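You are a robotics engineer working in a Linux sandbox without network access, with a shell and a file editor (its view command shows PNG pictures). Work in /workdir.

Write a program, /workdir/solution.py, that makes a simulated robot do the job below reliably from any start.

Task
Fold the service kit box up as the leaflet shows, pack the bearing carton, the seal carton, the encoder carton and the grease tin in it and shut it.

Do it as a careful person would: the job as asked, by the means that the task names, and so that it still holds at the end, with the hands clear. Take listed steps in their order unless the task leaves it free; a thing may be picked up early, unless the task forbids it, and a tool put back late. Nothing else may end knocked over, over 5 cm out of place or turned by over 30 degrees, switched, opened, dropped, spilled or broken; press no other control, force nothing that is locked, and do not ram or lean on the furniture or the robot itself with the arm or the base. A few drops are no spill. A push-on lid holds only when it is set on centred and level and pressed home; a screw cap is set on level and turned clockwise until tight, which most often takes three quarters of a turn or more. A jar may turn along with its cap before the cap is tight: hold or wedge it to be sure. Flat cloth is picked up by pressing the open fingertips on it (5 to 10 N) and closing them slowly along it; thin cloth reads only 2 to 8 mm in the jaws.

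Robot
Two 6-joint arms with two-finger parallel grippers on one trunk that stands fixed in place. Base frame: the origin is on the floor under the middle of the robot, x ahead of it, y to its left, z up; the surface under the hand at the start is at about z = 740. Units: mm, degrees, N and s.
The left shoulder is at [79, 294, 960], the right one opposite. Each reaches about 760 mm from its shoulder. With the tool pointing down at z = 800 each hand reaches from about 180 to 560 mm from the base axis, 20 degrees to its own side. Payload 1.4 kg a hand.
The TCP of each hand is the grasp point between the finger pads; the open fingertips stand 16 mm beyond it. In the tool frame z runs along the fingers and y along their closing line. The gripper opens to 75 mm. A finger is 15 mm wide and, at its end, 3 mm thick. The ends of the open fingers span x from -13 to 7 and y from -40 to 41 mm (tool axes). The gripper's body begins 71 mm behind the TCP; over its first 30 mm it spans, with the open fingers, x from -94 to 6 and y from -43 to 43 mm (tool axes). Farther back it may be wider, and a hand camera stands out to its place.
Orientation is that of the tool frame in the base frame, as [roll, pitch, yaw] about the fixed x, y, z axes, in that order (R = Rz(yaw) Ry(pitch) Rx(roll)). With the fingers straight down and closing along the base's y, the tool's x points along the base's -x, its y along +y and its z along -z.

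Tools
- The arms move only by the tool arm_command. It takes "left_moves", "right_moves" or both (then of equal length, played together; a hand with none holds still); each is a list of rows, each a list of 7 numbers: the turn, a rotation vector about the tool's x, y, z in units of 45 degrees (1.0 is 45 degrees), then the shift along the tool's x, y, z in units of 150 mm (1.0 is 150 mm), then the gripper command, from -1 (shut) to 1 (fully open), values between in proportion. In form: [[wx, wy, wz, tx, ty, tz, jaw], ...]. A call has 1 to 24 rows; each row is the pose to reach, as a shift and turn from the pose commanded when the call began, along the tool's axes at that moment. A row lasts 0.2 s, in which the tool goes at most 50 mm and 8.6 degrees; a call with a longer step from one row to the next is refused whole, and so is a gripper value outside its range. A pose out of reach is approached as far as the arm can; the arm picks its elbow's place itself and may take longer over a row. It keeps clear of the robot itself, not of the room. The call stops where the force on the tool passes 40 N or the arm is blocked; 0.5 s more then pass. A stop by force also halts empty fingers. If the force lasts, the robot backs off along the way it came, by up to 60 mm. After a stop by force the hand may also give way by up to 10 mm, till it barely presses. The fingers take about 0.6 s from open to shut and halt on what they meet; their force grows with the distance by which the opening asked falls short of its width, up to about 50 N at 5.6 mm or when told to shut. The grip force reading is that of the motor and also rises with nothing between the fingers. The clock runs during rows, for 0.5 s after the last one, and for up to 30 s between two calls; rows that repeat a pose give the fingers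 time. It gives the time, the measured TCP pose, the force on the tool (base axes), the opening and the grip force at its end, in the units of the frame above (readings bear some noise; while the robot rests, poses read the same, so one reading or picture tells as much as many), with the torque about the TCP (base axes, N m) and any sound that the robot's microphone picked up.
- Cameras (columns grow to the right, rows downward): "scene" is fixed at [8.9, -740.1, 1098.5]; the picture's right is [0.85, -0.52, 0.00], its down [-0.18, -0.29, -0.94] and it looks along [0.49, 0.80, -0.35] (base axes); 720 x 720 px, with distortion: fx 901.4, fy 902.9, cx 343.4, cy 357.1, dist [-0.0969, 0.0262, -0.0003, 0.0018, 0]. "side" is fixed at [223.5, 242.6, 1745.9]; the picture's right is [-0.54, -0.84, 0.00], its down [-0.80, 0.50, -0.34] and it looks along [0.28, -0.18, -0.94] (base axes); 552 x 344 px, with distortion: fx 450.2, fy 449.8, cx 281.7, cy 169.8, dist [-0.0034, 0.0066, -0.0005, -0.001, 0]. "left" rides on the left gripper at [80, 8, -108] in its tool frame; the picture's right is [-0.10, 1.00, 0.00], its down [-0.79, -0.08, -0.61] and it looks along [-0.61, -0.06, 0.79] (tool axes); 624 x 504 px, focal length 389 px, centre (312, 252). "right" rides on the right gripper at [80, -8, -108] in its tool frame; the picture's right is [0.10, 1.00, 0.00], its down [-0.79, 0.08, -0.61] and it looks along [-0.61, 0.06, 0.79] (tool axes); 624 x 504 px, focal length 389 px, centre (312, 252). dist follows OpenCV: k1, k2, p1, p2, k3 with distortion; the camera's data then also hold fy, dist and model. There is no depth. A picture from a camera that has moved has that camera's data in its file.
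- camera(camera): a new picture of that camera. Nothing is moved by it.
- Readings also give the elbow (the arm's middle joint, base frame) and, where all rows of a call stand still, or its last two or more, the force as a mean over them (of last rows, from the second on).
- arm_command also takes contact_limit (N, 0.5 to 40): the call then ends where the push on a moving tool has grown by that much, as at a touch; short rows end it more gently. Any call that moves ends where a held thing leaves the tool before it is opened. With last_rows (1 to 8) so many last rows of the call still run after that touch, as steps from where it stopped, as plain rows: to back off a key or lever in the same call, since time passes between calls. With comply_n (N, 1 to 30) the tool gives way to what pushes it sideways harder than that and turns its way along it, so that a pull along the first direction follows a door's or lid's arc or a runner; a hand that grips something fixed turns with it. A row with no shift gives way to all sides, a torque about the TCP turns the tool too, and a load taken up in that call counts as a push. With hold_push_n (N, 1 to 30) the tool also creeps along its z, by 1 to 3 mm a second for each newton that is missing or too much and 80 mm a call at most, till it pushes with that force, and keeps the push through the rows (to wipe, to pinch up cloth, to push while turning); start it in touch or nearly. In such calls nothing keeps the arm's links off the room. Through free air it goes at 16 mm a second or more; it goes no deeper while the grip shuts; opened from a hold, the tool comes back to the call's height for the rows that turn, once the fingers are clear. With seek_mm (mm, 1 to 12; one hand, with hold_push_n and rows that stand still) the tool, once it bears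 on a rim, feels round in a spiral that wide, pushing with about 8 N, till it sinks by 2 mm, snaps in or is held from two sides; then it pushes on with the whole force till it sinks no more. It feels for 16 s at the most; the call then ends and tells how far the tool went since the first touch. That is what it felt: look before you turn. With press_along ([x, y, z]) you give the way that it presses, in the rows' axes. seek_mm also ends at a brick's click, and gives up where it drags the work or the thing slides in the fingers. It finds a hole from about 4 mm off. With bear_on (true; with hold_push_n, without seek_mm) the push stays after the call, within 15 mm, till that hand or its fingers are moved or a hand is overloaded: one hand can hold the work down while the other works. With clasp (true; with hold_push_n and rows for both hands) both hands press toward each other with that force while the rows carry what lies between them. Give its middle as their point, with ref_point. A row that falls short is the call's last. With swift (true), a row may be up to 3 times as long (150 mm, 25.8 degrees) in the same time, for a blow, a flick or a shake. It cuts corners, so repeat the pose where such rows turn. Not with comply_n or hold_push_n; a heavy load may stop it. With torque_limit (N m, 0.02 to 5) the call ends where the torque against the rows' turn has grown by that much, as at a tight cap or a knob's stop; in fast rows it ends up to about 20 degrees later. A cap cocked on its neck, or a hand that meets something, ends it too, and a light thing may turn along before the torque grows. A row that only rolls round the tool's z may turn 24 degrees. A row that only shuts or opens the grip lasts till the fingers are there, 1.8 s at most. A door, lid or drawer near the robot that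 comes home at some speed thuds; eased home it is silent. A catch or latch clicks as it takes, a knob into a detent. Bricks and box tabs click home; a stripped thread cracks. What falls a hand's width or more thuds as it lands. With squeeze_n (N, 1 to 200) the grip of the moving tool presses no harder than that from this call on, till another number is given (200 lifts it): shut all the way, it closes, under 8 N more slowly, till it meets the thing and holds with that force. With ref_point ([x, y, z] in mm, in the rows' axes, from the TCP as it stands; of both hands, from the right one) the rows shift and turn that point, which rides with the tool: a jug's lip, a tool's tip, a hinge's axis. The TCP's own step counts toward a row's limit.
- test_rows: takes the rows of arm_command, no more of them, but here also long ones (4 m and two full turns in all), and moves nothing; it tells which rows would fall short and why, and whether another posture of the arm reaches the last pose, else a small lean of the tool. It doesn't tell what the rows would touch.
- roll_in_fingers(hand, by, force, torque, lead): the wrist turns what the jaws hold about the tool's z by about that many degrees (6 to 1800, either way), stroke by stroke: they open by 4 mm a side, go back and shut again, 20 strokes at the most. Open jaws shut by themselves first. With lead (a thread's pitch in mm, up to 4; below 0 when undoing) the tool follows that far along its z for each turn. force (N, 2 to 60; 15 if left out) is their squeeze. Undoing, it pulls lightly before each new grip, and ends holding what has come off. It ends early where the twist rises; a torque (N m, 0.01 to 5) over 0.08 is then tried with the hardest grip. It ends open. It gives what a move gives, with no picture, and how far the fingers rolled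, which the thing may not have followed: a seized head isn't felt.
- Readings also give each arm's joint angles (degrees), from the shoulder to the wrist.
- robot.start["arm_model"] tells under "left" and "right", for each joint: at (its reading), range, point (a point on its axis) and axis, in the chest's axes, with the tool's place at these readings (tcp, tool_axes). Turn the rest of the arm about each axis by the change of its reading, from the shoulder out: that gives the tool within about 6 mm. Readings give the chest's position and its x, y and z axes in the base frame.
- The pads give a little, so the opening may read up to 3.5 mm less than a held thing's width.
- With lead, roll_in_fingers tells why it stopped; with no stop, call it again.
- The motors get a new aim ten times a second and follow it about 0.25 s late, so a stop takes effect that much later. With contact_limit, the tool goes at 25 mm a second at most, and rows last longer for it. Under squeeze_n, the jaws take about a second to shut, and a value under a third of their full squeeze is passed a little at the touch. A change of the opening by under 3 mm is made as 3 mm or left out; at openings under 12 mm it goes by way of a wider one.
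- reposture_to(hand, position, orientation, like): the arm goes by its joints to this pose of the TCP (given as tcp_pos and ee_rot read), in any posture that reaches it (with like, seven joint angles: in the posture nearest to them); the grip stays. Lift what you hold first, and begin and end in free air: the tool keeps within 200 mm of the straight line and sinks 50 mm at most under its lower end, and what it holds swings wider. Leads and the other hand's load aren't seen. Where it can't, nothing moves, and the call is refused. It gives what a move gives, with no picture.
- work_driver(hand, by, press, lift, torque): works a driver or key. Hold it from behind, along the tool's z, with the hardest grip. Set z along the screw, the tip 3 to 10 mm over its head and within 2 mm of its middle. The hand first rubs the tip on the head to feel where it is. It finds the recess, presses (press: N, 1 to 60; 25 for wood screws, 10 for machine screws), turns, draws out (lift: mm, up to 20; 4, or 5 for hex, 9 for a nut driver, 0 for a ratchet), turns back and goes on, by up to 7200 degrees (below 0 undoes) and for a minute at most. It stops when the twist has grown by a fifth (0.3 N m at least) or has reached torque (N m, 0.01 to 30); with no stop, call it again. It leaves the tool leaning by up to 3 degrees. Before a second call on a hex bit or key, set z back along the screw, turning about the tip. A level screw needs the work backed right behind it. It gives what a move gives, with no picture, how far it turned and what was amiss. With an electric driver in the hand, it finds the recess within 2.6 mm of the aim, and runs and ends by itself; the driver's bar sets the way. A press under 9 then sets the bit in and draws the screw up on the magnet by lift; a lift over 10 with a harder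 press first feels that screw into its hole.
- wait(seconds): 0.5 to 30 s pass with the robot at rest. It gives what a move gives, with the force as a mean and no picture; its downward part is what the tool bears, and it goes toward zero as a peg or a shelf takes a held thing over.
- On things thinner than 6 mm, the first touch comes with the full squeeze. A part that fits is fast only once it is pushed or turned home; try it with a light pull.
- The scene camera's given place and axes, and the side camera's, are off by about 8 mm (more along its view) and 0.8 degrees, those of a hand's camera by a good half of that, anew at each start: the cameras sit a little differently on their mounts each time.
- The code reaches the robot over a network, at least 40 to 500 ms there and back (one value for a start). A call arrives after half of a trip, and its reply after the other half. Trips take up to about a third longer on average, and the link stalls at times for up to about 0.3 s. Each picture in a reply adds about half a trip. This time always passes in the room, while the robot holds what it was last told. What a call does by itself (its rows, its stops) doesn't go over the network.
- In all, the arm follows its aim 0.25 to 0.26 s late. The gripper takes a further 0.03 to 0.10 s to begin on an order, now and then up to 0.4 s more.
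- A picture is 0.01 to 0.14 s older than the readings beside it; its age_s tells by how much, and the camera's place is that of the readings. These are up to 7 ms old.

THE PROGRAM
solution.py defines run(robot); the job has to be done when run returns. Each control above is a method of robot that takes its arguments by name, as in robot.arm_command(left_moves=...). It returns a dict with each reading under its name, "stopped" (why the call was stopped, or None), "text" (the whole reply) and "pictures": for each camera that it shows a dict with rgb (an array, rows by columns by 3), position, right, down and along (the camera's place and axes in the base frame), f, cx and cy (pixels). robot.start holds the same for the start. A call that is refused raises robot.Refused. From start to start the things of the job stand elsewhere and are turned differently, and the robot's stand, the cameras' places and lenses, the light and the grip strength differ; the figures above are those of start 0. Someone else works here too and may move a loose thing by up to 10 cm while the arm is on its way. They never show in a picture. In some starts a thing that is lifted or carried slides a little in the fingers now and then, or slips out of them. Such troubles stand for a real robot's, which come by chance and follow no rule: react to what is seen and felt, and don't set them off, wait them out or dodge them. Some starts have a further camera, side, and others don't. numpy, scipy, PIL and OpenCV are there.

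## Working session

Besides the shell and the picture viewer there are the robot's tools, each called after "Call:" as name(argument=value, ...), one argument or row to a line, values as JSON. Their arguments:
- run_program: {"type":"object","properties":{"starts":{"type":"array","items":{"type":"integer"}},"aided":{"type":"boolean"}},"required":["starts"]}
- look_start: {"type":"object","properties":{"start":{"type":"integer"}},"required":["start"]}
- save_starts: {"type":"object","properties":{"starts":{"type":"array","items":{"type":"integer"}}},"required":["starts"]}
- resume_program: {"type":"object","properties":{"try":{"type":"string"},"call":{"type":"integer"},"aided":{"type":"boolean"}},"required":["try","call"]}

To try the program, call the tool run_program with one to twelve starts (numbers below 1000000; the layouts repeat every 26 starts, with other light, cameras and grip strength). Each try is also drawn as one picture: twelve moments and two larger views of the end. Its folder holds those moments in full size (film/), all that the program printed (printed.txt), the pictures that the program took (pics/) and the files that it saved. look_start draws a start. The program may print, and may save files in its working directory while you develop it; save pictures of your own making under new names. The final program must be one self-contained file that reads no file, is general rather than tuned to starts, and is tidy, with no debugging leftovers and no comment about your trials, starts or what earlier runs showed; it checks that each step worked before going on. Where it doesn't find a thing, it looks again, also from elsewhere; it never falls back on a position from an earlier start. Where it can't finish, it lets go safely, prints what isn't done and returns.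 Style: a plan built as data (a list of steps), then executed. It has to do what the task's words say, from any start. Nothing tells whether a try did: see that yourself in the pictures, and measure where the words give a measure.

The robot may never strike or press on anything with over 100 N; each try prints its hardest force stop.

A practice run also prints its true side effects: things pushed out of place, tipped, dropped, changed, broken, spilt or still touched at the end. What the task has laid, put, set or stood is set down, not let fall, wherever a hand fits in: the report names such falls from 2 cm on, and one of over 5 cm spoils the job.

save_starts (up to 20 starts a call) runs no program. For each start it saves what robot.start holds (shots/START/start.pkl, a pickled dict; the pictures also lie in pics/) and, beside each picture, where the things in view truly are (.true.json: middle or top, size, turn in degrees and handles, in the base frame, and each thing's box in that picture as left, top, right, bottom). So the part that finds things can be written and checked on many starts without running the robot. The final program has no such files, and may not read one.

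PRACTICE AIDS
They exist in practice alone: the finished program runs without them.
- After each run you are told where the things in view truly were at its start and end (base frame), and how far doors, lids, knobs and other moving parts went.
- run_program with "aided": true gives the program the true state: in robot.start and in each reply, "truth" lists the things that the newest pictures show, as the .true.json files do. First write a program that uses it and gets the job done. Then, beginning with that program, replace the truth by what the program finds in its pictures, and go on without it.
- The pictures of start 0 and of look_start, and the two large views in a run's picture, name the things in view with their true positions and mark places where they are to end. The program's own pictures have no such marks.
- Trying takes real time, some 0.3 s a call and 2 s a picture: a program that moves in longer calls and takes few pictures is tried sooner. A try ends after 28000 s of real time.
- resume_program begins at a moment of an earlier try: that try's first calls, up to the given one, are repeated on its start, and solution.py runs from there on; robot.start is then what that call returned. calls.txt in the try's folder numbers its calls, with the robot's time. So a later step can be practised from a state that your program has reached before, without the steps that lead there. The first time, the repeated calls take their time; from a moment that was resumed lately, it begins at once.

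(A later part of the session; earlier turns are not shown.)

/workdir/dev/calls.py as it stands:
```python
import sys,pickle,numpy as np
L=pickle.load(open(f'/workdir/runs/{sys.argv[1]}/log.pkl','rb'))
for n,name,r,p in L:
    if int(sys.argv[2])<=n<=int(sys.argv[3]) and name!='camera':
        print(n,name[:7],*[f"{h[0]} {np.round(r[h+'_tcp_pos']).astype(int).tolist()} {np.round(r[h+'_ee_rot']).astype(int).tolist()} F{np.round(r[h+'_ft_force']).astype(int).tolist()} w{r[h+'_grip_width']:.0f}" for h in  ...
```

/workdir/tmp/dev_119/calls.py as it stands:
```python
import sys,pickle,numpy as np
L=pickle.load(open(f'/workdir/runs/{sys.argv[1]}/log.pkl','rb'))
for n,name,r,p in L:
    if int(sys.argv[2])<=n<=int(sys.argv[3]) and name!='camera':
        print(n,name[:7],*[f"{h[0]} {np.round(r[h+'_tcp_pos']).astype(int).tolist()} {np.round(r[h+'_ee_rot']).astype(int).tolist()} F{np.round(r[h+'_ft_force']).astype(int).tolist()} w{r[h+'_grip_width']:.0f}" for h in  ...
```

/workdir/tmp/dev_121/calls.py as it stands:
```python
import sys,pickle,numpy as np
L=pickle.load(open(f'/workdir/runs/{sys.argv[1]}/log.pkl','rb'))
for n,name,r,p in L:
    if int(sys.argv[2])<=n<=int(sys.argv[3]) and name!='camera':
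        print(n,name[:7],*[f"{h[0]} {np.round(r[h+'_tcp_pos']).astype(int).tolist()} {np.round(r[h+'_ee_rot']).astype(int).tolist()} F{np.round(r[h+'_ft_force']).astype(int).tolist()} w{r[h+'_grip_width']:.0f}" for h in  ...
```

```bash
cd /workdir/dev; cat p7c_hem.py; cat ed.py; cat ../tmp/t10.py; cat ../tmp/d2.py
```

```text
# ----------------------------------------------------- the rolled front wall
# Its state is the front wall's angle and the curl: the sum of the two creases of its top.
# The first of these is the softer one and bends first.

FRONT_PANELS = ("front", "top", "inner", "side+", "side-", "front ear+", "front ear-")


def curled(box, wall, curl):
    top = min(0.83 * curl, 88)
    return box.folded({"front": wall, "top": top, "inner": curl - top})


class FrontStep(Step):
    """The helping hand holds the floor down behind the working one."""

    def helpers(self, job, box):
        spots = [(u, v, np.clip(800 / (HALF_V - v) + 4, 12, 16)) for u, v in product((-45, -15, 15, 45), (-5, 20, 45))]
        return pin_ways(box, spots, 14 * box.axes[:, 1])

    def creases(self):
        return {"front": (10, 92), ("top", "inner"): (15, 92)}

    def spoilt(self, job):
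        return False

    def mismatch(self, worker, helper):
        return 2 * (helper.detail[1] / 45) ** 2 + ((helper.detail[0] - worker.detail.stance[0]) / 50) ** 2


class Curl(FrontStep):
    """The outer finger's pad pushes on the inner wall's edge and takes it off the table, by `least` millimetres."""
    EDGE_V, JAW = -192.2, 40.0
    # How the three creases bend as the edge goes up, and the push that this takes.
    SHAPES = ((0, 0, 0, 8), (6, 6, 6, 10), (10, 14, 12, 11), (11, 26, 15, 11), (11, 38, 16, 9), (11, 50, 17, 7), (10, 60, 18, 5))

    def path(self, box, crease):
        """The push aims at the front wall's crease, so that the three panels buckle and don't rise as one."""
        path, rest = [], max(box.angles["top"] + box.angles["inner"], 0)
        for wall, top, inner, push in self.SHAPES:
            shape = box.folded({"front": wall + max(box.angles["front"], 0), "top": top + rest * (1 - top / 90), "inner": inner})
            edge = shape.on("inner", crease.stance[0], self.EDGE_V, -CARD / 2)
            force = push * (crease.point - edge) / np.linalg.norm(crease.point - edge) + 2 * EZ * (0 < top < 10)
            point = edge - np.clip(self.edge_height(box), 0, 22) * EZ
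            path.append(Goal(point, crease.axes(0.4 * top - 10), self.JAW, crease.outer_tip(self.JAW), force))
        return [path[0].slack().shifted(11 * crease.out)] + path

    def edge_height(self, box):
        return box.on("inner", 0, self.EDGE_V, -CARD / 2)[2] - TABLE

    def progress(self, job):
        return self.edge_height(job.box)

    def done(self, job):
        return self.progress(job) > self.least and job.box.angles["top"] + job.box.angles["inner"] > 20 - 4 * self.tries

    def touched(self):
        return family("front")

    def creases(self):
        return {"front": (0, 25), "top": (0, 55)}

    def workers(self, job, box):
        ways = []
        for hand, crease, cost in stances(box, "front", (-15, 0, 15), (-20, -8, 8, 20, 32)):
            path = self.path(box, crease)
            ways.append(Way(hand, [path[0].shifted(60 * EZ), *path[:2], path[-1]], cost, crease))
        return ways

    def act(self, job, worker, helper):
        hand, down = worker.hand, pin(job, helper)
        job.approach(worker)
        crease = worker.detail.on(job.box)
        beside, *path = self.path(job.box, crease)
        shift = job.aim(hand, beside.shifted(6 * EZ)) * LEVEL
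        job.move(hand, beside.shifted(shift, force=-4 * EZ), step=8)
        braced(job, hand, [replace(path[0], force=path[0].force - 3 * EZ)], shift, down, step=10, hold=2)
        job.note("touch", hand, crease)
        for part in (path, path[-1:]):
            shift = shift + 0.8 * np.clip(braced(job, hand, part, shift, down, step=20), -12, 12)
            job.note("", hand, crease)
        away = replace(worker.goals[0], point=beside.point + 85 * EZ + 15 * crease.out)
        job.follow({hand: [path[-1].slack().shifted(15 * crease.out), away], helper.hand: [down]}, step=45)
        job.look(hand, folds=self.creases())
        unpin(job, helper.hand, down)


class Hoist(FrontStep):
    """Take the inner wall by its faces, curl it over, and draw the front wall up by it."""

    @staticmethod
    def path(box, crease):
        def goal(wall, curl):
            point = curled(box, wall, curl).on("inner", crease.stance[0], -ROLL_V - 30)
            return Goal(point, crease.axes(np.clip(wall + curl - 90, -58, 18)), 0)

        first = box.angles["front"], box.angles["top"] + box.angles["inner"]
        return [goal(*shape) for shape in (first, (10, 60), (8, 80), (5, 108), (25, 90), (45, 66), (62, 50), (45, 47), (30, 46))]

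    def done(self, job):
        angles = job.box.angles
        return angles["front"] > self.least and angles["top"] + angles["inner"] > 33

    def outcome(self, box):
        return curled(box, self.angle, 46)

    def workers(self, job, box):
        ways = []
        for hand, crease, cost in stances(box, "front", (-15, 0, 15), (-20, -8, 8, 20, 32)):
            path = self.path(box, crease)
            goals = [drawn_back(path[0], 60), drawn_back(path[0], 0), path[3], path[6], drawn_back(path[-1], 45)]
            ways.append(Way(hand, goals, cost, crease))
        return ways

    def act(self, job, worker, helper):
        hand, down = worker.hand, pin(job, helper)
        job.approach(worker)
        path = self.path(job.box, worker.detail.on(job.box))
        shift = job.aim(hand, drawn_back(path[0], 35))
        job.move(hand, drawn_back(path[0], 0).shifted(shift), step=20)
        job.move(hand, path[0].shifted(shift), hold=3, squeeze_n=40)
        for part in (path[1:4], path[3:4], path[4:7], path[6:7]):
            shift = shift + 0.8 * np.clip(braced(job, hand, part, shift, down), -20, 20)
            job.note("", hand, worker.detail)
        job.move(hand, *path[7:], *(drawn_back(path[-1], by) for by in (0, 0, 45)))
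        job.look(hand, folds={"front": (0, 50), "top": (20, 60)})
        unpin(job, helper.hand, down)


class Roll(FrontStep):
    """Stand the front wall up, roll its inner wall in over the ears, and press the tabs home."""
    LEAN = -20.0
    # The hand's roll, the outer fingertip's height, the opening, and how hard the hand pushes inward and down.
    CLOSING = ((-66, 36, 66, 8, 2), (-54, 31, 62, 6, 3), (-43, 29, 59, 3, 4), (-30, 26, 54, 1, 6), (-16, 23, 47, 1, 8),
               (-4, 20, 37, 3, 10), (0, 15, 30, 5, 12), (0, 9, 25, 6, 14))
    # The opening, the squeeze that brings the tabs over their slots, and the press on the wall's top.
    LATCHING = ((0, 50, 0), (0, 13, 0), (0, 13, 12), (0, 13, 22), (0, 13, 33), (15, 13, 30), (24, 13, 26))

    @staticmethod
    def raising(box, crease):
        """The outer fingertip stands the front wall up, while the inner one passes over the inner wall."""
        path, rest = [], np.clip(box.angles["front"], 22, 60)
        for wall in [*np.linspace(rest, 80, 8), 85]:
            normal, push = crease.ray(wall + 90), min(0.16 * (wall - rest), 0.06 * wall + 1.7)
            force = push * (normal - np.interp(wall, (45, 65), (0, 0.45)) * crease.ray(wall))
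            path.append(Goal(crease.point + 45 * crease.ray(wall) - 1.5 * normal, crease.axes(-61 - wall / 12), OPEN, crease.outer_tip(OPEN), force))
        return [path[0].shifted(40 * crease.out)] + path

    def closing(self, crease):
        """The outer fingertip backs the front wall. The hand rolls about it and the jaws close,
        so that the inner fingertip bears on the inner wall's face and takes it round and down over the ears."""
        path = []
        for roll, high, width, inward, press in self.CLOSING:
            outer, axes = crease.point + high * EZ + CARD * crease.out, crease.axes(roll)
            span = axes @ (crease.inner_tip(width) - crease.outer_tip(width))
            force = -max(inward, 7 * bool(self.tries)) * crease.out - press * EZ
            path.append(Goal(outer, axes, width, crease.outer_tip(width), force, np.cross(span, -press * EZ) / 1000))
        return path

    def latching(self, box, crease, jaw, press=0.0):
        """The hand leans over till its body bears on the wall's top."""
        axes, tips, heel = Crease(box, "front", *crease.stance[:2], self.LEAN).axes(0), vec(-5, 0, TIP), vec(-94, 0, -71)
        lever = axes @ (heel - tips)
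        return Goal(crease.point + (WALL + 3 - lever[2]) * EZ - 3.5 * crease.out, axes, jaw, tips,
                    -press * EZ - 4 * crease.out, np.cross(lever, -press * EZ) / 1000)

    def touched(self):
        return FRONT_PANELS

    def outcome(self, box):
        return box.folded({**dict.fromkeys(FRONT_PANELS, 89.5), "top": 81, "inner": 98})

    def progress(self, job):
        return 0.0

    def done(self, job):
        return job.box.angles["front"] > 84 and job.box.angles["top"] + job.box.angles["inner"] > 165

    def workers(self, job, box):
        ways = []
        for camera, lean, hand in product((1, -1), (-8, 0, 8, 20, 32), HANDS):
            crease = Crease(box, "front", -40 * camera, camera, lean)
            up, close = self.raising(box, crease), self.closing(crease)
            goals = [up[0].shifted(20 * EZ + 15 * crease.out), up[1], up[-1], close[0], close[4], close[-1],
                     self.latching(box, crease, 10, 30), wall_grip(crease, self.outcome(box), 40).shifted(60 * EZ)]
            ways.append(Way(hand, goals, abs(lean) / 60, crease))
        return ways

    def act(self, job, worker, helper):
        hand, arm, down = worker.hand, job.arms[worker.hand], pin(job, helper)
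        job.approach(worker)
        box, crease = job.box, worker.detail.on(job.box)

        def check():
            tip = arm.at(crease.outer_tip(arm.width)) - crease.point
            if tip[2] > WALL - 2 or tip @ crease.out < -8:
                raise Trouble("the fingertip has slipped over the wall's top")

        start, *path = self.raising(box, crease)
        shift, turn = job.aim(hand, start), 0.0
        for goal in path:
            shift = shift + 0.6 * braced(job, hand, [goal], shift, down, step=12)
            job.note("", hand, crease)
        job.ck()
        job.body.sounds.clear()
        for goal in self.closing(crease):
            for _ in range(3):
                check()
                told = goal.shifted(shift, axes=rot(crease.axis, turn) @ goal.axes)
                job.follow({hand: [told], helper.hand: [bracing(down, goal.force)]}, step=15, squeeze_n=35)
                miss, lag = job.miss(hand, goal), turn_of(goal.axes @ arm.pose()[1].T) @ crease.axis
                shift, turn = np.clip(shift + 0.5 * miss, -30, 30), np.clip(turn + 0.6 * lag, -14, 14)
                job.note("w%.0f" % goal.jaw, hand, crease)
                if np.radians(lag) * goal.jaw - miss[2] < 5 and miss @ crease.out > -5:
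                    break
        check()
        job.ck()
        leant = self.latching(box, crease, 25).shifted(5 * EZ)
        job.follow({hand: [goal.slack().shifted(shift * LEVEL / 2), leant], helper.hand: [down]}, step=15)
        shift = np.clip(job.miss(hand, leant), -8, 8) * LEVEL
        job.note("leant", hand, crease)
        for jaw, squeeze, press in 4 * self.LATCHING:
            if "click" not in job.body.sounds:
                job.body.move(hand, self.latching(box, crease, jaw, press).shifted(shift), step=15, hold=4 if squeeze > 20 else 1, squeeze_n=squeeze)
                job.note("w%d s%d p%d" % (jaw, squeeze, press), hand, crease)
        latched = "click" in job.body.sounds
        job.belief.fast = FRONT_PANELS * latched
        for name in job.belief.fast:
            job.belief.assume([FOLD[name]], self.outcome(box).angles[name], 0.5)
        free = self.latching(box, crease, 40).slack().shifted(shift)
        job.move(hand, replace(free, jaw=arm.jaw), free, free, worker.goals[-1])
        unpin(job, helper.hand, down)
        if latched:
            job.look(hand, "scene")
        else:
            job.review(self.creases())
import glob
def path(p): p=p.rstrip("_"); return (glob.glob(f'/workdir/dev/{p}_*.py')+glob.glob(f'/workdir/dev/{p}.py'))[0]
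def sub(p,a,b,new):
    p=path(p); s=open(p).read(); i=s.index(a); j=s.index(b,i) if b else len(s); open(p,'w').write(s[:i]+new+s[j:])
def rep(p,a,b):
    p=path(p); s=open(p).read(); assert a in s,a; open(p,'w').write(s.replace(a,b))
exec(open('/workdir/dev/replay.py').read())
import re
for run in sys.argv[1:]:
    R=Replay(run); L=[l for l in open(R.dir+'/trace.txt') if ' tuck ' in l][:7]; n0=int(L[0].split()[0])
    k=max(int(f.split('_')[-1][:-4]) for f in glob.glob(R.dir+'/ck_*.pkl') if int(f.split('_')[-1][:-4])<=n0)
    j=R.job(); d,T=pickle.load(open(f'{R.dir}/ck_{k}.pkl','rb')); set_state(j,d); box=j.box
    front='right' if cosd(box.yaw)>0 else 'left'; rear=other(front); print(run,k,n0)
    c0=None
    for l in [None]+L:
        n=int(l.split()[0]) if l else n0-1
        g=lambda x:float(re.search(' '+x+r'=(\d+)',l)[1])
        if l:
            c=vec(*map(float,l.split('@')[1].split(',')[:2])); c0=c if c0 is None else c0
            b=replace(box,centre=box.centre+c-c0).folded({'back':g('bw'),'lid':g('l'),'flap':g('lf')})
        else: b=box
        out=''
        for h,pan,offs,v0 in((front,'flap',[(-5,0,16),(6,0,16),(-13,0,6)],FLAP_V),(rear,'lid',[(0,37,16),(0,-37,16)],LID_V)):
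            a=j.arms[h]; a.read(R.log[n][2]); r,t=b.frames()[pan]
            out+=' '.join('r%.0f g%.0f'%(((a.at(o)-t)@r)[1]-v0,-((a.at(o)-t)@r)[2]-1.5) for o in offs)+' | '
        print(n,'%.0f %.0f %.0f'%tuple(b.angles[x] for x in('back','lid','flap')),out,'tip v,z',((j.arms[front].at((-5,0,16))-b.at(0,0))@b.axes)[1:].round(),'hinge',((b.on('flap',0,FLAP_V)-b.at(0,0))@b.axes)[1:].round(),'lean %.0f'%np.degrees(np.arccos(-j.arms[front].pose()[1][2,2])))
exec(open('/workdir/dev/dry.py').read())
def at_ck(run,n):
    R=Replay(run); k=max(int(f.split('_')[-1][:-4]) for f in glob.glob(R.dir+'/ck_*.pkl') if int(f.split('_')[-1][:-4])<=n)
    j=R.job(); j.note=print; set_state(j,pickle.load(open(f'{R.dir}/ck_{k}.pkl','rb'))[0]); return j
def why(job,step):
    box=job.box
    places = np.array(list(product(range(330, 570, 25), range(-200, 201, 40), np.arange(-75, 76, 15) + 180 * round(box.yaw / 180))), float)
    boxes = [replace(box, centre=p[:2], yaw=p[2]) for p in places]
    rough=rough_effort(job,step,box,places); out=[]
    for k in np.argsort(rough):
        if rough[k]>8 or len(out)>9: break
        if overhangs(boxes[k],job.edge) or crowding(job,box,boxes[k])>=10: continue
        c=effort(job,step,boxes[k])[0]
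        if c<10: out.append((round(c,1),places[k].tolist(),round(rough[k],1),round(float(crowding(job,box,boxes[k])),1)))
    print(box.centre,box.yaw,job.edge,{n[0]:t.centre[:2].round().tolist() for n,t in job.things.items()})
    for o in sorted(out)[:12]: print('  ',o)
    print(len(out),(rough<8).sum(),flush=True); b=better_place(job,[step],20); print('better',b and (b.centre,b.yaw),flush=True)
if __name__=='__main__':
    for run,n in (('121_start21',701),('121_start25',656),('121_start15',717),('121_start13',646)):
        why(at_ck(run,n),Pinch('wing-',35,30))
```

```bash
cd /workdir/dev; cat p5_belief.py p5b_find.py; cat br.sh s.sh t.sh
```

```text
# ------------------------------------------------------------------ belief
# One Kalman filter holds the errors of the arms and cameras, the box's place and its folds.

BLOCK = {"left": np.s_[0:18], "right": np.s_[18:36], "scene": np.s_[36:42], "side": np.s_[42:48],
         "blur": np.s_[48:54], "place": np.s_[54:57], "folds": np.s_[57:57 + len(PANELS)]}
FOLD = {name: 57 + k for k, name in enumerate(PANELS)}
ARM_DOUBT = vec(1, 1.5, 1.5, 2.5, 2.5, 2, 6, 6, 5, 0.7, 0.9, 0.4, 3.5, 3.5, 4.5, 0.4, 0.4, 0.4)
CAMERA_DOUBT = vec(6, 6, 9, 0.6, 0.6, 0.6)
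PICTURE_DOUBT = vec(0.3, 0.3, 0.3, 0.1, 0.1, 0.1)
DRIFT = vec(0.05, 0.08, 0.08, 0.15, 0.15, 0.1)  # what the error model leaves out, for 30 degrees that a joint has gone
FINGER_APEX = np.array([[4.1, -39.5, TIP], [4.1, 39.5, TIP]])


def carried_by():
    """For each pair of panels, whether the first turns with the second's crease."""
    names = list(PANELS)
    table = np.zeros((len(names), len(names)))
    for k, name in enumerate(names):
        while name != "floor":
            table[k, names.index(name)] = 1
            name = PANELS[name].parent
    return table


CARRIED_BY = carried_by()


def family(*names):
    """Panels and all that hang on them."""
    return [n for n, row in zip(PANELS, CARRIED_BY) if row[np.isin(list(PANELS), names)].any()]


def named(folds):
    """The creases in a table of ranges. Those that share a key are folded alike."""
    return [str(name) for key in folds for name in np.ravel(key)]


def edges_of(names):
    return np.isin(list(PANELS), names)[EDGE_PANEL]


class Belief:
    def __init__(self, body):
        self.body, self.casts, self.mounts, self.seen_at, self.fast = body, {}, {}, {}, ()
        self.x = np.zeros(BLOCK["folds"].stop)
        self.cov = np.diag(np.r_[ARM_DOUBT, ARM_DOUBT, CAMERA_DOUBT, CAMERA_DOUBT, PICTURE_DOUBT,
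                                 30, 30, 10, np.full(len(PANELS), 0.2)] ** 2)
        for h, arm in body.arms.items():
            c = Camera.of(body.robot.start["pictures"][h])
            self.mounts[h] = arm.read_axes.T @ (c.position - arm.read_tcp), arm.read_axes.T @ c.axes
            self.seen_at[h] = arm.q

    @property
    def box(self):
        return self.box_of(self.x)

    @staticmethod
    def box_of(x):
        return Box(x[54:56].copy(), x[56], dict(zip(PANELS, x[BLOCK["folds"]])))

    def assume(self, index, value, doubt):
        self.x[index] = value
        self.cov[index, :] = self.cov[:, index] = 0
        index = np.arange(len(self.x))[index]
        self.cov[index, index] = np.square(doubt)

    def expect_place(self, box, doubt):
        self.assume(BLOCK["place"], (*box.centre, box.yaw), (doubt, doubt, doubt / 3))

    def loosen(self, index, doubt):
        index = np.arange(len(self.x))[index]
        self.cov[index, index] += np.square(doubt)

    def view(self, name, picture=None):
        view = View(name, picture or self.body.picture(name), self.casts)
        if name in HANDS:
            place, axes = self.mounts[name]
            tool = view.given.axes @ axes.T
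            view.q = inverse(name, view.given.position - tool @ place, tool)
            way = np.sqrt(np.abs(view.q - self.seen_at[name]) / 30)
            self.loosen(BLOCK[name], np.r_[way * DRIFT, np.zeros(12)])
            self.seen_at[name] = view.q
            if self.body.arms[name].width > OPEN - 1:
                self.learn_mount(view)
        view.camera = self.camera(view, self.x)
        return view

    def camera(self, view, x):
        error, camera = x[BLOCK[view.name]], view.given
        if view.name in HANDS:
            (tcp, tool), (place, axes) = true_pose(view.name, view.q, error), self.mounts[view.name]
            camera = replace(camera, position=tcp + tool @ place, axes=tool @ axes)
        return camera.moved(error[-6:])

    def learn_mount(self, view):
        """Place a hand's camera by where it sees the open fingertips."""
        place, axes = self.mounts[view.name]
        camera = replace(view.given, position=place, axes=axes)
        found = fingertips(view, camera.project(FINGER_APEX))
        if found is None:
            return
        mount = np.arange(len(self.x))[BLOCK[view.name]][-6:]
        tips = lambda change: camera.moved(change).project(FINGER_APEX).ravel()
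        slope = np.zeros((4, len(self.x)))
        slope[:, mount] = np.transpose([tips(self.x[mount] + e) - tips(self.x[mount]) for e in np.eye(6)])
        gain = self.cov @ slope.T @ np.linalg.inv(slope @ self.cov @ slope.T + 1.5 ** 2 * np.eye(4))
        self.x = self.x + gain @ (found.ravel() - tips(self.x[mount]))
        self.cov = self.cov - gain @ slope @ self.cov

    def slopes(self, view, x, panels, places, normals):
        """Pixels of points on the box, and how they move along their normals with the state."""
        box, steady = self.box_of(x), self.camera(view, x)
        camera, points = steady.moved(x[BLOCK["blur"]]), placed(box, panels, places)
        pixels = camera.project(points)
        local = np.column_stack([normals * camera.focal, -(normals * (pixels - camera.centre)).sum(1)])
        pull = local @ camera.axes.T / np.maximum(camera.depth(points), 10)[:, None]
        about = lambda centre: np.radians(np.cross(points - centre, pull))
        by_camera = -np.hstack([pull, about(camera.position)])
        slope = np.zeros((len(points), len(x)))
        for k in range(len(x))[BLOCK[view.name]]:
            other = self.camera(view, x + 0.01 * (np.arange(len(x)) == k))
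            slope[:, k] = by_camera @ np.r_[other.position - steady.position, turn_of(other.axes @ steady.axes.T)] / 0.01
        slope[:, BLOCK["blur"]] = np.hstack([by_camera[:, :3] @ camera.axes, by_camera[:, 3:] @ camera.axes])
        slope[:, BLOCK["place"]] = np.column_stack([pull[:, :2], about(box.at(0, 0))[:, 2]])
        for k, (name, (r, t)) in enumerate(list(box.frames().items())[1:]):
            slope[:, FOLD[name]] = about(r @ PANELS[name].pivot + t) @ r @ PANELS[name].axis * CARRIED_BY[panels, k]
        return pixels, slope

    def fit(self, view, reaches=(24, 16, 10, 6, 4, 3), without=(), seeming=None):
        """Draw the model onto a picture's edges, beginning where the box seems to lie if that is given."""
        self.assume(BLOCK["blur"], 0, PICTURE_DOUBT)
        prior, x = np.linalg.inv(self.cov), self.x.copy()
        information, chosen = prior, ~edges_of(without)
        for reach in (8,) * bool(seeming) + reaches:
            view.camera = self.camera(view, x).moved(x[BLOCK["blur"]])
            panels, places, found, normals = outline(view, seeming) if seeming else match_outline(view, self.box_of(x), reach, chosen)
            if len(found) < 8:
                break
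            for _ in range(2):
                pixels, slope = self.slopes(view, x, panels, places, normals)
                miss, scale = ((pixels - found) * normals).sum(1), max(0.7, reach / 4)
                weight = 1 / (scale ** 2 + (0 * miss if seeming else miss ** 2)) / 4
                information = prior + slope.T @ (slope * weight[:, None])
                x = x - np.linalg.solve(information, slope.T @ (weight * miss) + prior @ (x - self.x))
            seeming = None
        self.x, self.cov = x, np.linalg.inv(information)
        view.camera = self.camera(view, x).moved(x[BLOCK["blur"]])

    def seeming_place(self, views, span, turn):
        """Where in the neighbourhood of its last place the box's shape fits the card in the pictures best."""
        box, sights = self.box, [(view, view.evidence("card")) for view in views]
        for span, turn, cell, step in ((span, turn, 5, 4), (15, 4, 2, 1)):
            centre, yaw, _ = locate(sights, box.solids(), box.centre, box.yaw + np.arange(-turn, turn + 1, step), span, cell)
            box = replace(box, centre=centre, yaw=yaw)
        return box

    def refresh(self, views):
        for view in views:
            view.camera = self.camera(view, self.x)
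        for hand, arm in self.body.arms.items():
            arm.error = self.x[BLOCK[hand]][:12].copy()

    def misfit(self, views):
        """The share of the model's outline that the pictures speak against."""
        right, wrong = np.sum([agreement(view, self.box) for view in views], 0)
        return wrong / (right + wrong + 15)

    def search(self, views, places, span, turn):
        """Find the box anew around one of several places. Returns the misfit."""
        x, cov, results = self.x, self.cov, []
        for place in places:
            self.x, self.cov = x.copy(), cov.copy()
            self.expect_place(place, 25)
            self.refresh(views)
            self.expect_place(self.seeming_place(views, span, turn), 25)
            for view in views:
                self.refresh([view])
                self.fit(view, (16, 10, 6, 4, 3), seeming=self.seeming_place([view], 110, 8))
            self.refresh(views)
            results.append((self.misfit(views), self.x, self.cov))
        misfit, self.x, self.cov = min(results, key=lambda result: result[0])
        self.refresh(views)
        return misfit

    def scan(self, views, folds):
        """Try each crease's angles through its range, and take those that explain the pictures best. Unseen, it stays as it was."""
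        names, counts = named(folds), [np.size(key) for key in folds]
        trials = [np.repeat(t, counts) for t in product(*(np.arange(low, high + 1.0, 2.5 * len(folds)) for low, high in folds.values()))]
        boxes = [self.box.folded(dict(zip(names, trial))) for trial in trials]
        changes = np.abs(trials - self.x[[FOLD[name] for name in names]]).sum(1)
        best = trials[np.argmax(sum(likeness(view, boxes, edges_of(family(*names))) for view in views) - 0.05 * changes)]
        self.assume([FOLD[name] for name in names], best, 2.0 * len(folds))

    def recheck(self, views, names):
        """See whether any of the creases has been unfolded."""
        for name in names:
            angles = self.box.angles[name] - np.r_[0, np.arange(30, self.box.angles[name] + 12, 10)]
            scores = sum(likeness(view, [self.box.folded({name: a}) for a in angles], edges_of(family(name))) for view in views)
            if scores.max() > scores[0] + 40:
                self.assume([FOLD[name]], angles[scores.argmax()], 6.0)

    def follow(self, views, folds, moved):
        """Bring the belief up to date with new pictures. Returns the misfit."""
        self.loosen(BLOCK["place"], (moved, moved, moved / 3))
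        self.loosen(BLOCK["folds"], 0.3 * (self.x[BLOCK["folds"]] > 5) * ~np.isin(list(PANELS), self.fast))
        if folds:
            for view in views:
                self.fit(view, without=family(*named(folds)))
            self.refresh(views)
            self.scan(views, folds)
        for view in views:
            self.fit(view, (8, 5, 3) if folds else (24, 16, 10, 6, 4, 3))
        self.refresh(views)
        return self.misfit(views)


# ------------------------------------------------- the rest of the table top

SIZES = {"encoder carton": vec(62, 46, 19), "grease tin": vec(46, 46, 18), "seal carton": vec(50, 46, 16), "bearing carton": vec(44, 44, 17)}
LEAFLET_WIDTH, LEAFLET_LENGTH, LEAFLET_LEAN = 420.0, 297.0, 30.0


def table_edge(views):
    """The x at which the table begins."""
    xs, ys = np.arange(120.0, 480, 2), np.arange(-480.0, 481, 8)
    table, grey = (sum(view.from_above(view.kinds[kind], xs, ys).sum(1) for view in views) for kind in ("table", "grey"))
    return xs[np.cumsum(table / (table + grey + 1) - 0.35).argmin()]


def find_leaflet(views, edge):
    """The leaflet's foot is where white begins beyond the table's colour."""
    across = (-LEAFLET_WIDTH / 2, LEAFLET_WIDTH / 2)
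    solids = [(1, corners([0], across, (0, 60)) @ rot(EY, LEAFLET_LEAN).T), (-1, corners((-30, 0), across, [0]))]
    sights = [(view, (view.kinds["grey"] & view.bright) * 1.0 - view.kinds["table"]) for view in views]
    centre, yaw, _ = locate(sights, solids, vec(edge + 330, 0), np.arange(-36.0, 37, 3), 260, 5)
    axes = rot(EZ, yaw) @ rot(EY, LEAFLET_LEAN)
    return Block(vec(*centre, TABLE) + axes @ vec(60, 0, LEAFLET_LENGTH / 2), axes, vec(64, LEAFLET_WIDTH / 2 + 6, LEAFLET_LENGTH / 2))


def thing_evidence(view, name):
    """A thing's colour, with the label and the glare that lie within it. The table speaks against it."""
    coloured = cv2.morphologyEx(view.kinds[name].astype(np.uint8), cv2.MORPH_OPEN, np.ones((2, 2)))
    for contour in cv2.findContours(coloured, cv2.RETR_EXTERNAL, cv2.CHAIN_APPROX_SIMPLE)[0]:
        cv2.fillConvexPoly(coloured, cv2.convexHull(contour), 1)
    return np.where(view.kinds["table"] & ~view.bright, -1.0, coloured)


def find_thing(views, name, near, span, level):
    """A carton or the tin that lies on a level, by its colour and shape. None if it is not seen."""
    half, round_ = SIZES[name] / 2, "tin" in name
    rim = [(cosd(a), sind(a), z) for a in range(0, 360, 15) for z in (1.5, 2)]
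    solid = (rim if round_ else corners((-1, 1), (-1, 1), (0, 2))) * half + (level - TABLE) * EZ
    around = lambda yaw, turn, step: yaw + np.arange(-turn, turn + 1.0, step) if not round_ else [0.0]
    sights = [(view, view.kinds[name]) for view in views]
    centre, _, _ = locate(sights, [(-0.3, solid * (2, 2, 1)), (1, solid)], near[:2], around(0, 90, 30), span, 4)
    best, found = 0.0, None
    for view in views:
        evidence = thing_evidence(view, name)
        if view.from_above(evidence > 0, *(c + np.arange(-50.0, 51, 4) for c in centre)).sum() > 25:
            place, yaw, _ = locate([(view, evidence)], [(1, solid)], centre, around(0, 90, 6), 36, 2)
            place, yaw, share = locate([(view, evidence)], [(1, solid)], place, around(yaw, 6, 1.5), 5, 0.7)
            sharpness = view.camera.focal[0] / np.linalg.norm(view.camera.position - vec(*place, TABLE))
            if share > 0.25 and share ** 2 * sharpness > best:
                best, found = share ** 2 * sharpness, Block(vec(*place, level + half[2]), rot(EZ, yaw), half)
    return found
#!/bin/bash
# brief: steps, troubles, helped, last look of each step
f=/workdir/runs/$1/trace.txt
python3 - $f ${2:-0} <<'PY'
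import sys,re
L=[l.rstrip().replace('np.float64','') for l in open(sys.argv[1]) if l[0].isdigit() and int(l.split()[0])>=int(sys.argv[2])]
last=None;looks=0
def short(l):
    m=re.search(r'box (\S+) (d\(\S+\))?(.*?)t=(\d+)',l)
    if not m: return ''
    return '@'+m[1]+' '+' '.join(x for x in m[3].split() if re.search(r'\([+-](\d\d|[5-9])\)',x) or x.split('=')[0] in names)+' t='+m[4]
names=[];out=''
for l in L:
    w=l.split()
    if w[1]=='look':
        if len(w)>3 and not w[3].startswith('['): names=w[3].split(','); out+=' '+'/'.join(re.search(r' '+re.escape(n)+r'=(\S+)',l)[1] if re.search(r' '+re.escape(n)+r'=(\S+)',l) else '0' for n in names)
        if 'LOST' in l: out+=' LOST@'+w[0]
        last=l
    elif w[1]=='==':
        names=[]
        if out: print(out,short(last) if last else '')
        out=w[0]+' '+re.sub(r"[\[\]' ]|<.*?>| at 0x\w+>",'',l[l.index('['):]).replace('left','L').replace('right','R'); out=w[0]+' '+l[l.index('==')+3:l.index('[')]+out[len(w[0]):]+' ->'
    elif w[1] in('TROUBLE','HELPED','LEFT','awkward') or (w[1]=='!' and 'click' not in l):
        out+=' {'+' '.join(w[:1]+w[1:])[:95]+'}'
print(out,short(last) if last else '')
PY
#!/bin/bash
C=260 bash /workdir/dev/t.sh $1 $2 $3 'xx' | sed -E 's/ (lfe|rfe|lbe|rbe|wt|iw|fw|ls|rs|s-|s\+|fe-|fe\+|be-|be\+|fr|to|in|llw|rlw)=[0-9]+(\([-+0-9]+\))?//g; s/array//g; s/[()]//g; s/\.([],])/\1/g; s/, +/,/g; s/\[ +/[/g' | grep -v 'slope [0-9][0-9] \|slope 1[02]\|CHECK'
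#!/bin/bash
# compact raw trace: t.sh run from to [drop-regex]
W=400 bash /workdir/dev/tr.sh $1 $2 $3 | sed -E "s/ (${4:-lbe|rbe|be[-+]|llw|rlw|lf|w[-+]|fl})=-?[0-9]+(\([-+0-9]+\))?//g; s/, /,/g; s/ +/ /g" | cut -c1-${C:-150}
```

```bash
cd /workdir; for s in 18 6 7; do grep -n "stopped\|let up" runs/121_start$s/trace.txt | cut -c1-170; done; python3 tmp/t10.py 121_start23 121_start16 121_start18 121_start20 121_start24 121_start6 121_start7 2>&1 | cut -c1-170
```

```text
41:110    ! stopped in row 4 (right hand): the held thing left the tool; the commanded pose is now the measured one
42:110    ! let up right [ 21. -36. -53.] [0. 1. 0.]
293:622    ! stopped in row 4 (left hand): the held thing left the tool; the commanded pose is now the measured one
294:622    ! let up left [ 27.  33. -49.] [ 1. -2.  0.]
296:624    ! stopped in row 1 (left hand): the held thing left the tool; the commanded pose is now the measured one
297:624    ! let up left [ 30.  26. -42.] [ 1. -1.  3.]
310:647    ! let up left [ 29.  23. -31.] [ 5. -3. 11.]
313:649    ! stopped in row 9 (left hand): the force on the tool passed its limit at 55 N (the readings are from after the stop); the commanded pose is now the mea
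314:649    ! let up left [ 2. -9. 69.] [0. 0. 6.]
315:649 TROUBLE fold wing- Trouble('stopped in row 9 (left hand): the force on the tool passed its limit at 55 N (the readings are from after the stop); the commanded pos
225:507    ! stopped in row 1 (left hand): the held thing left the tool; the commanded pose is now the measured one
226:507    ! let up left [  3.   2. -33.] [ 2. -1. -1.]
227:507    ! let up right [-55. -33. -59.] [ 0. -0.  1.]
230:510    ! stopped in row 1 (left hand): the held thing left the tool; the commanded pose is now the measured one
231:510    ! let up left [  6.  -6. -15.] [-4.  4.  2.]
232:510    ! let up right [-56. -27. -56.] [-2. -1.  0.]
233:511    ! stopped in row 2 (left hand): the held thing left the tool; the commanded pose is now the measured one
234:511    ! let up left [  5.  -6. -15.] [-0. -0. -0.]
235:511    ! let up right [-57. -28. -57.] [-0. -0.  0.]
239:514    ! stopped in row 3 (left hand): the held thing left the tool; the commanded pose is now the measured one
240:514    ! let up left [  5. -10.  13.] [-0. -0.  1.]
241:514    ! let up right [-51. -46. -62.] [-1. -0. -0.]
325:682    ! stopped in row 1 (right hand): the held thing left the tool; the commanded pose is now the measured one
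326:682    ! let up right [ 44. -22. -53.] [1. 2. 1.]
350:725    ! let up right [ 31. -20. -28.] [ 5.  2. 10.]
353:727    ! stopped in row 9 (right hand): the force on the tool passed its limit at 48 N (the readings are from after the stop); the commanded pose is now the me
354:727    ! let up right [ 1. 12. 72.] [-7. -2.  9.]
355:727 TROUBLE fold wing+ Trouble('stopped in row 9 (right hand): the force on the tool passed its limit at 48 N (the readings are from after the stop); the commanded po
75:193    ! stopped in row 1 (right hand): the held thing left the tool; the commanded pose is now the measured one
76:193    ! let up right [ 31. -17. -47.] [-0.  0.  2.]
245:532    ! stopped in row 4 (left hand): the arm was blocked; the commanded pose is now the measured one
246:532    ! let up left [-62.  29. -83.] [ 2. -1.  1.]
247:532    ! let up right [-53. -33. -42.] [-0. -0.  1.]
249:533    ! stopped in row 8 (left hand): the arm was blocked (hand on something outside); the commanded pose is now the measured one
250:533    ! let up left [-55.  28. -79.] [ 3. -4.  1.]
258:539    ! stopped in row 4 (left hand): the arm was blocked; the commanded pose is now the measured one
259:539    ! let up left [-60.  33. -82.] [ 1. -1.  3.]
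349:735    ! let up right [ 30. -22. -27.] [ 4.  1. 10.]
352:737    ! stopped in row 9 (right hand): the force on the tool passed its limit at 52 N (the readings are from after the stop); the commanded pose is now the me
353:737    ! let up right [ 2. 11. 72.] [-0. -0.  5.]
354:737 TROUBLE fold wing+ Trouble('stopped in row 9 (right hand): the force on the tool passed its limit at 52 N (the readings are from after the stop); the commanded po
415:946    ! stopped in row 1 (left hand): the held thing left the tool; the commanded pose is now the measured one
416:946    ! let up left [   7. -321.   10.] [ 2. -0. -0.]
417:946 TROUBLE pack grease tin Trouble('the left arm was stopped on its way')
121_start23 931 935
934 92 60 62 r43 g7 r53 g4 r38 g20 | r-17 g-13 r55 g1 |  tip v,z [-96. 105.] hinge [-56. 122.] lean 54
935 90 64 72 r23 g-2 r34 g-3 r17 g9 | r-15 g-16 r57 g1 |  tip v,z [-72. 102.] hinge [-56. 118.] lean 54
936 90 66 87 r19 g-4 r30 g-3 r10 g5 | r-14 g-17 r57 g2 |  tip v,z [-64.  96.] hinge [-58. 114.] lean 55
937 86 74 89 r8 g-6 r19 g-4 r-2 g2 | r-8 g-22 r62 g2 |  tip v,z [-57.  95.] hinge [-58. 104.] lean 56
938 86 76 81 r3 g-6 r14 g-5 r-6 g3 | r-7 g-23 r63 g2 |  tip v,z [-57.  94.] hinge [-60.  99.] lean 57
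939 86 77 78 r4 g-6 r15 g-5 r-5 g4 | r-6 g-23 r64 g2 |  tip v,z [-59.  91.] hinge [-61.  96.] lean 57
940 86 79 77 r4 g-6 r15 g-5 r-4 g4 | r-5 g-23 r64 g4 |  tip v,z [-61.  85.] hinge [-62.  91.] lean 58
941 86 79 76 r5 g-6 r16 g-6 r-3 g4 | r-6 g-25 r63 g1 |  tip v,z [-61.  84.] hinge [-62.  91.] lean 60
121_start16 970 974
973 89 61 71 r45 g10 r55 g8 r39 g22 | r-15 g-13 r58 g-1 |  tip v,z [-92. 107.] hinge [-50. 128.] lean 54
974 90 62 72 r21 g-1 r32 g-3 r15 g10 | r-15 g-15 r58 g-1 |  tip v,z [-69. 109.] hinge [-53. 123.] lean 55
975 90 62 93 r21 g-4 r32 g-2 r12 g5 | r-15 g-15 r58 g-1 |  tip v,z [-60. 103.] hinge [-53. 123.] lean 55
976 85 70 103 r18 g-4 r29 g-0 r7 g2 | r-9 g-18 r63 g-0 |  tip v,z [-53.  97.] hinge [-52. 116.] lean 56
977 85 70 115 r23 g-4 r32 g2 r10 g0 | r-9 g-17 r63 g-0 |  tip v,z [-50.  93.] hinge [-52. 116.] lean 57
978 85 69 116 r27 g-3 r36 g3 r15 g1 | r-9 g-17 r64 g-1 |  tip v,z [-50.  91.] hinge [-51. 118.] lean 57
979 86 68 118 r36 g-1 r45 g5 r24 g3 | r-8 g-18 r64 g-1 |  tip v,z [-51.  82.] hinge [-52. 118.] lean 57
980 88 68 119 r41 g-0 r50 g6 r29 g3 | r-10 g-20 r62 g-2 |  tip v,z [-54.  72.] hinge [-56. 114.] lean 58
121_start18 963 966
965 91 61 61 r44 g8 r54 g4 r40 g20 | r-14 g-13 r59 g1 |  tip v,z [-96. 107.] hinge [-54. 124.] lean 54
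966 90 64 67 r20 g-2 r31 g-5 r15 g9 | r-13 g-15 r59 g2 |  tip v,z [-70. 105.] hinge [-56. 118.] lean 55
967 89 67 82 r17 g-5 r28 g-5 r8 g4 | r-13 g-17 r59 g2 |  tip v,z [-62.  97.] hinge [-57. 114.] lean 55
968 85 73 92 r12 g-5 r23 g-2 r2 g3 | r-8 g-19 r63 g2 |  tip v,z [-56.  96.] hinge [-55. 109.] lean 56
969 86 73 106 r14 g-6 r24 g-1 r2 g-1 | r-8 g-19 r63 g3 |  tip v,z [-54.  92.] hinge [-57. 106.] lean 56
970 86 73 109 r21 g-5 r30 g1 r9 g-1 | r-8 g-19 r63 g3 |  tip v,z [-54.  85.] hinge [-57. 106.] lean 56
971 86 73 112 r27 g-4 r36 g2 r15 g-1 | r-8 g-20 r63 g2 |  tip v,z [-54.  79.] hinge [-57. 106.] lean 56
972 86 75 116 r31 g-2 r40 g5 r19 g-0 | r-7 g-23 r62 g2 |  tip v,z [-54.  70.] hinge [-59. 101.] lean 56
121_start20 1049 1052
1051 92 58 73 r41 g10 r52 g8 r35 g21 | r-16 g-12 r57 g-0 |  tip v,z [-91. 108.] hinge [-53. 127.] lean 54
1052 90 62 72 r25 g-1 r35 g-3 r19 g10 | r-14 g-15 r59 g-1 |  tip v,z [-71. 106.] hinge [-53. 123.] lean 54
1053 88 67 92 r16 g-2 r27 g1 r6 g6 | r-13 g-17 r59 g1 |  tip v,z [-61. 101.] hinge [-55. 116.] lean 55
1054 85 72 97 r13 g-1 r24 g2 r3 g6 | r-7 g-19 r65 g-0 |  tip v,z [-58.  98.] hinge [-54. 111.] lean 56
1055 85 72 111 r17 g-1 r27 g5 r5 g3 | r-7 g-19 r65 g-0 |  tip v,z [-55.  94.] hinge [-54. 111.] lean 56
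1056 85 72 112 r19 g-1 r28 g5 r7 g3 | r-7 g-19 r65 g0 |  tip v,z [-55.  92.] hinge [-54. 111.] lean 56
1057 86 72 116 r25 g-1 r34 g6 r13 g2 | r-7 g-20 r65 g1 |  tip v,z [-55.  83.] hinge [-56. 109.] lean 56
1058 87 71 116 r35 g0 r43 g7 r22 g3 | r-7 g-21 r64 g-1 |  tip v,z [-57.  74.] hinge [-57. 109.] lean 56
121_start24 965 968
967 89 62 61 r47 g8 r57 g3 r43 g20 | r61 g-3 r-12 g-15 |  tip v,z [-94. 111.] hinge [-50. 127.] lean 54
968 90 63 71 r20 g1 r31 g-1 r14 g12 | r58 g-1 r-15 g-16 |  tip v,z [-71. 109.] hinge [-55. 121.] lean 54
969 89 65 85 r19 g-3 r29 g-2 r10 g7 | r58 g-1 r-14 g-17 |  tip v,z [-63. 102.] hinge [-55. 118.] lean 55
970 85 72 92 r10 g-3 r21 g-1 r-0 g5 | r65 g-0 r-6 g-20 |  tip v,z [-56. 101.] hinge [-54. 111.] lean 56
971 85 72 93 r9 g-4 r20 g-1 r-1 g4 | r66 g-1 r-5 g-21 |  tip v,z [-56. 101.] hinge [-54. 111.] lean 56
972 85 72 94 r12 g-4 r23 g-2 r2 g3 | r66 g-1 r-6 g-20 |  tip v,z [-56.  98.] hinge [-54. 111.] lean 56
973 86 72 116 r34 g-3 r42 g4 r21 g1 | r65 g-0 r-6 g-21 |  tip v,z [-53.  75.] hinge [-56. 109.] lean 57
974 88 70 121 r43 g0 r51 g7 r30 g2 | r65 g-1 r-6 g-21 |  tip v,z [-53.  66.] hinge [-58. 109.] lean 57
121_start6 997 1001
1000 87 64 63 r46 g9 r57 g5 r42 g21 | r59 g-1 r-14 g-13 |  tip v,z [-95. 106.] hinge [-51. 124.] lean 54
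1001 90 62 77 r32 g-3 r43 g-4 r25 g8 | r57 g-0 r-16 g-12 |  tip v,z [-73.  98.] hinge [-53. 123.] lean 54
1002 89 63 96 r29 g-4 r39 g-1 r19 g4 | r60 g-0 r-13 g-12 |  tip v,z [-61.  96.] hinge [-52. 123.] lean 55
1003 85 70 100 r17 g-5 r28 g-1 r6 g2 | r64 g0 r-8 g-15 |  tip v,z [-54.  98.] hinge [-52. 116.] lean 56
1004 85 70 116 r25 g-5 r34 g1 r13 g-1 | r64 g0 r-8 g-15 |  tip v,z [-48.  91.] hinge [-52. 116.] lean 56
1005 85 70 117 r30 g-4 r39 g3 r18 g-0 | r64 g0 r-8 g-15 |  tip v,z [-49.  86.] hinge [-52. 116.] lean 56
1006 86 69 117 r38 g-3 r47 g3 r26 g1 | r64 g0 r-8 g-16 |  tip v,z [-50.  78.] hinge [-53. 116.] lean 57
1007 90 66 116 r43 g-3 r52 g3 r30 g1 | r62 g-1 r-10 g-18 |  tip v,z [-55.  71.] hinge [-58. 114.] lean 57
121_start7 1021 1025
1024 89 62 69 r44 g10 r55 g7 r39 g21 | r58 g-0 r-15 g-14 |  tip v,z [-93. 105.] hinge [-52. 125.] lean 54
1025 90 63 71 r22 g-2 r33 g-4 r16 g9 | r58 g0 r-15 g-15 |  tip v,z [-70. 105.] hinge [-55. 121.] lean 54
1026 90 64 88 r20 g-5 r30 g-4 r10 g4 | r57 g1 r-15 g-15 |  tip v,z [-62.  99.] hinge [-56. 118.] lean 55
1027 85 72 97 r13 g-5 r24 g-2 r2 g2 | r64 g0 r-7 g-19 |  tip v,z [-55.  97.] hinge [-54. 111.] lean 56
1028 85 72 104 r15 g-6 r25 g-1 r4 g0 | r64 g1 r-7 g-19 |  tip v,z [-53.  95.] hinge [-54. 111.] lean 57
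1029 85 72 106 r21 g-5 r31 g0 r9 g1 | r64 g0 r-7 g-19 |  tip v,z [-54.  90.] hinge [-54. 111.] lean 56
1030 86 72 112 r29 g-4 r38 g2 r17 g-0 | r64 g1 r-8 g-19 |  tip v,z [-54.  80.] hinge [-56. 109.] lean 56
1031 86 72 115 r39 g-3 r48 g4 r27 g1 | r64 g-1 r-7 g-21 |  tip v,z [-53.  70.] hinge [-56. 109.] lean 57
```

```bash
cd /workdir; sed -n 298,325p runs/121_start18/trace.txt | cut -c1-200 | sed -E 's/ (lfe|rfe|lbe|rbe|wt|iw|fw|ls|rs|s-|s\+|fe-|fe\+|be-|be\+|fr|to|in)=[0-9]+(\([-+0-9]+\))?//g'; python3 dev/calls.py 121_start18 645 651 left | cut -c1-220; grep -n "force stop\|hardest" runs/121_start*/printed.txt | head -20
```

```text
625    at w23.8 out (-14,13) in (-33,-1) ph36 w23 S0 [-7, -4, 15] 43mm 9° | [0, -1, 1] llw=104 rlw=95 @502,7,29
626    at w18.2 out (-18,10) in (-33,-1) ph36 w17 S0 [-5, -4, 14] 44mm 9° | [0, -1, 0] llw=111 rlw=95 @502,7,29
627    at w18.2 out (-18,10) in (-33,-0) ph36 w17 S0 [-5, -3, 14] 44mm 9° | [0, -1, -1] llw=111 rlw=95 @502,7,29
631 look l w- [[-20, 0, 0]] [(117, 5), (332, 1), (421, 0)] box 496,11,29 d(-6,4,0.2) w-=61 w+=95  t=1404/2619/8.4
633 == fold wing- [('left', (250, 1, 15), 0.3)]
635 look l  [[-1, 0, 0]] [(163, 2)] box 496,11,29 d(-6,4,0.2) w-=61 w+=95  t=1418/2628/0.9
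641    stand out (34,-0) in (-40,-1) ph1 w75 S0 [0, 1, 9] 20mm 4° | [0, 1, 1] llw=61 rlw=95 @502,7,29
642    at w61.1 out (22,-2) in (-40,-2) ph-0 w62 S0 [-1, -2, 16] 37mm 7° | [0, 0, 0] llw=62 rlw=95 @502,7,29
643    at w53.7 out (8,18) in (-41,-1) ph21 w53 S0 [0, -3, 14] 28mm 4° | [0, 0, -1] llw=92 rlw=95 @502,7,29
644    at w39.4 out (-9,24) in (-41,-0) ph38 w40 S0 [-6, -3, 11] 46mm 10° | [0, 0, 0] llw=117 rlw=95 @502,7,29
645    at w24.3 out (-20,15) in (-39,-0) ph38 w24 S0 [-2, -4, 9] 48mm 10° | [0, 1, 0] llw=138 rlw=95 @502,7,29
646    at w17.4 out (-26,9) in (-39,0) ph36 w16 S0 [0, -2, 10] 46mm 11° | [-1, 0, 0] llw=154 rlw=95 @502,8,29
647    ! let up left [ 29.  23. -31.] [ 5. -3. 11.]
647    at w8.4 out (-28,10) in (-37,4) ph31 w11 S24 [5, -3, 11] 0mm 0° | [0, 1, 0] llw=153 rlw=95 @502,8,29
648    at w8.4 out (-31,6) in (-41,-1) ph31 w12 S30 [-3, -6, 22] 43mm 11° | [0, 0, -1] llw=158 rlw=95 @502,8,29
649    ! stopped in row 9 (left hand): the force on the tool passed its limit at 55 N (the readings are from after the stop); the commanded pose is now the mea
649    ! let up left [ 2. -9. 69.] [0. 0. 6.]
649 TROUBLE fold wing- Trouble('stopped in row 9 (left hand): the force on the tool passed its limit at 55 N (the readings are from after the stop); the commanded pose is now the measured one')
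659 look ssl w- [[-1, -2, 0]] [(350, 16), (376, 0), (271, 10)] box 496,12,29 d(-6,4,-0.0) w-=89(-13) w+=95  t=1454/2674/6.0
661 == fold wing- [('left', (250, 1, 15), 0.3)]
663 look l  [[-1, 0, 0]] [(130, 35)] box 496,13,29 d(-6,5,-0.0) w-=89(-13) w+=95  t=1467/2690/1.1
670    stand out (32,-0) in (-43,-1) ph1 w75 S0 [0, 0, 7] 19mm 4° | [0, 0, 0] llw=89 rlw=95 @502,8,29
671    at w53.0 out (14,-2) in (-41,-2) ph0 w55 S0 [-5, -2, 15] 35mm 6° | [0, 0, 0] llw=89 rlw=95 @501,8,29
672    at w49.6 out (4,21) in (-42,-1) ph26 w51 S0 [-3, -3, 15] 32mm 5° | [0, 1, -1] llw=100 rlw=95 @501,8,29
673    at w35.6 out (-16,20) in (-42,-0) ph38 w33 S0 [0, -5, 8] 46mm 9° | [0, 0, 0] llw=127 rlw=95 @501,8,29
674    at w23.7 out (-24,13) in (-41,-0) ph37 w22 S0 [-5, -4, 10] 48mm 10° | [0, 0, 0] llw=146 rlw=95 @501,9,29
675    at w17.4 out (-27,9) in (-41,-0) ph35 w16 S0 [-1, -4, 9] 46mm 11° | [0, 0, -2] llw=156 rlw=95 @501,9,29
676    at w8.9 out (-30,7) in (-40,1) ph31 w11 S25 [0, -2, 11] 46mm 11° | [0, 1, -1] llw=161 rlw=95 @501,10,29
645 arm_com l [337, 206, 765] [-140, 9, 129] F[-2, -4, 9] w24 
646 arm_com l [338, 208, 763] [-143, 10, 129] F[0, -2, 10] w16 
647 arm_com l [338, 208, 765] [-147, 10, 129] F[5, -3, 11] w11 
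648 arm_com l [340, 210, 761] [-148, 10, 128] F[-3, -6, 22] w12 
649 arm_com l [298, 192, 767] [-167, 12, 123] F[0, 0, 6] w75 stopped in row 9 (left hand): the force on the tool passed its limit a
650 arm_com l [302, 207, 855] [-169, 13, 122] F[1, 0, -2] w75 
651 arm_com l [303, 207, 856] [-169, 13, 122] F[0, 0, -1] w75 
```

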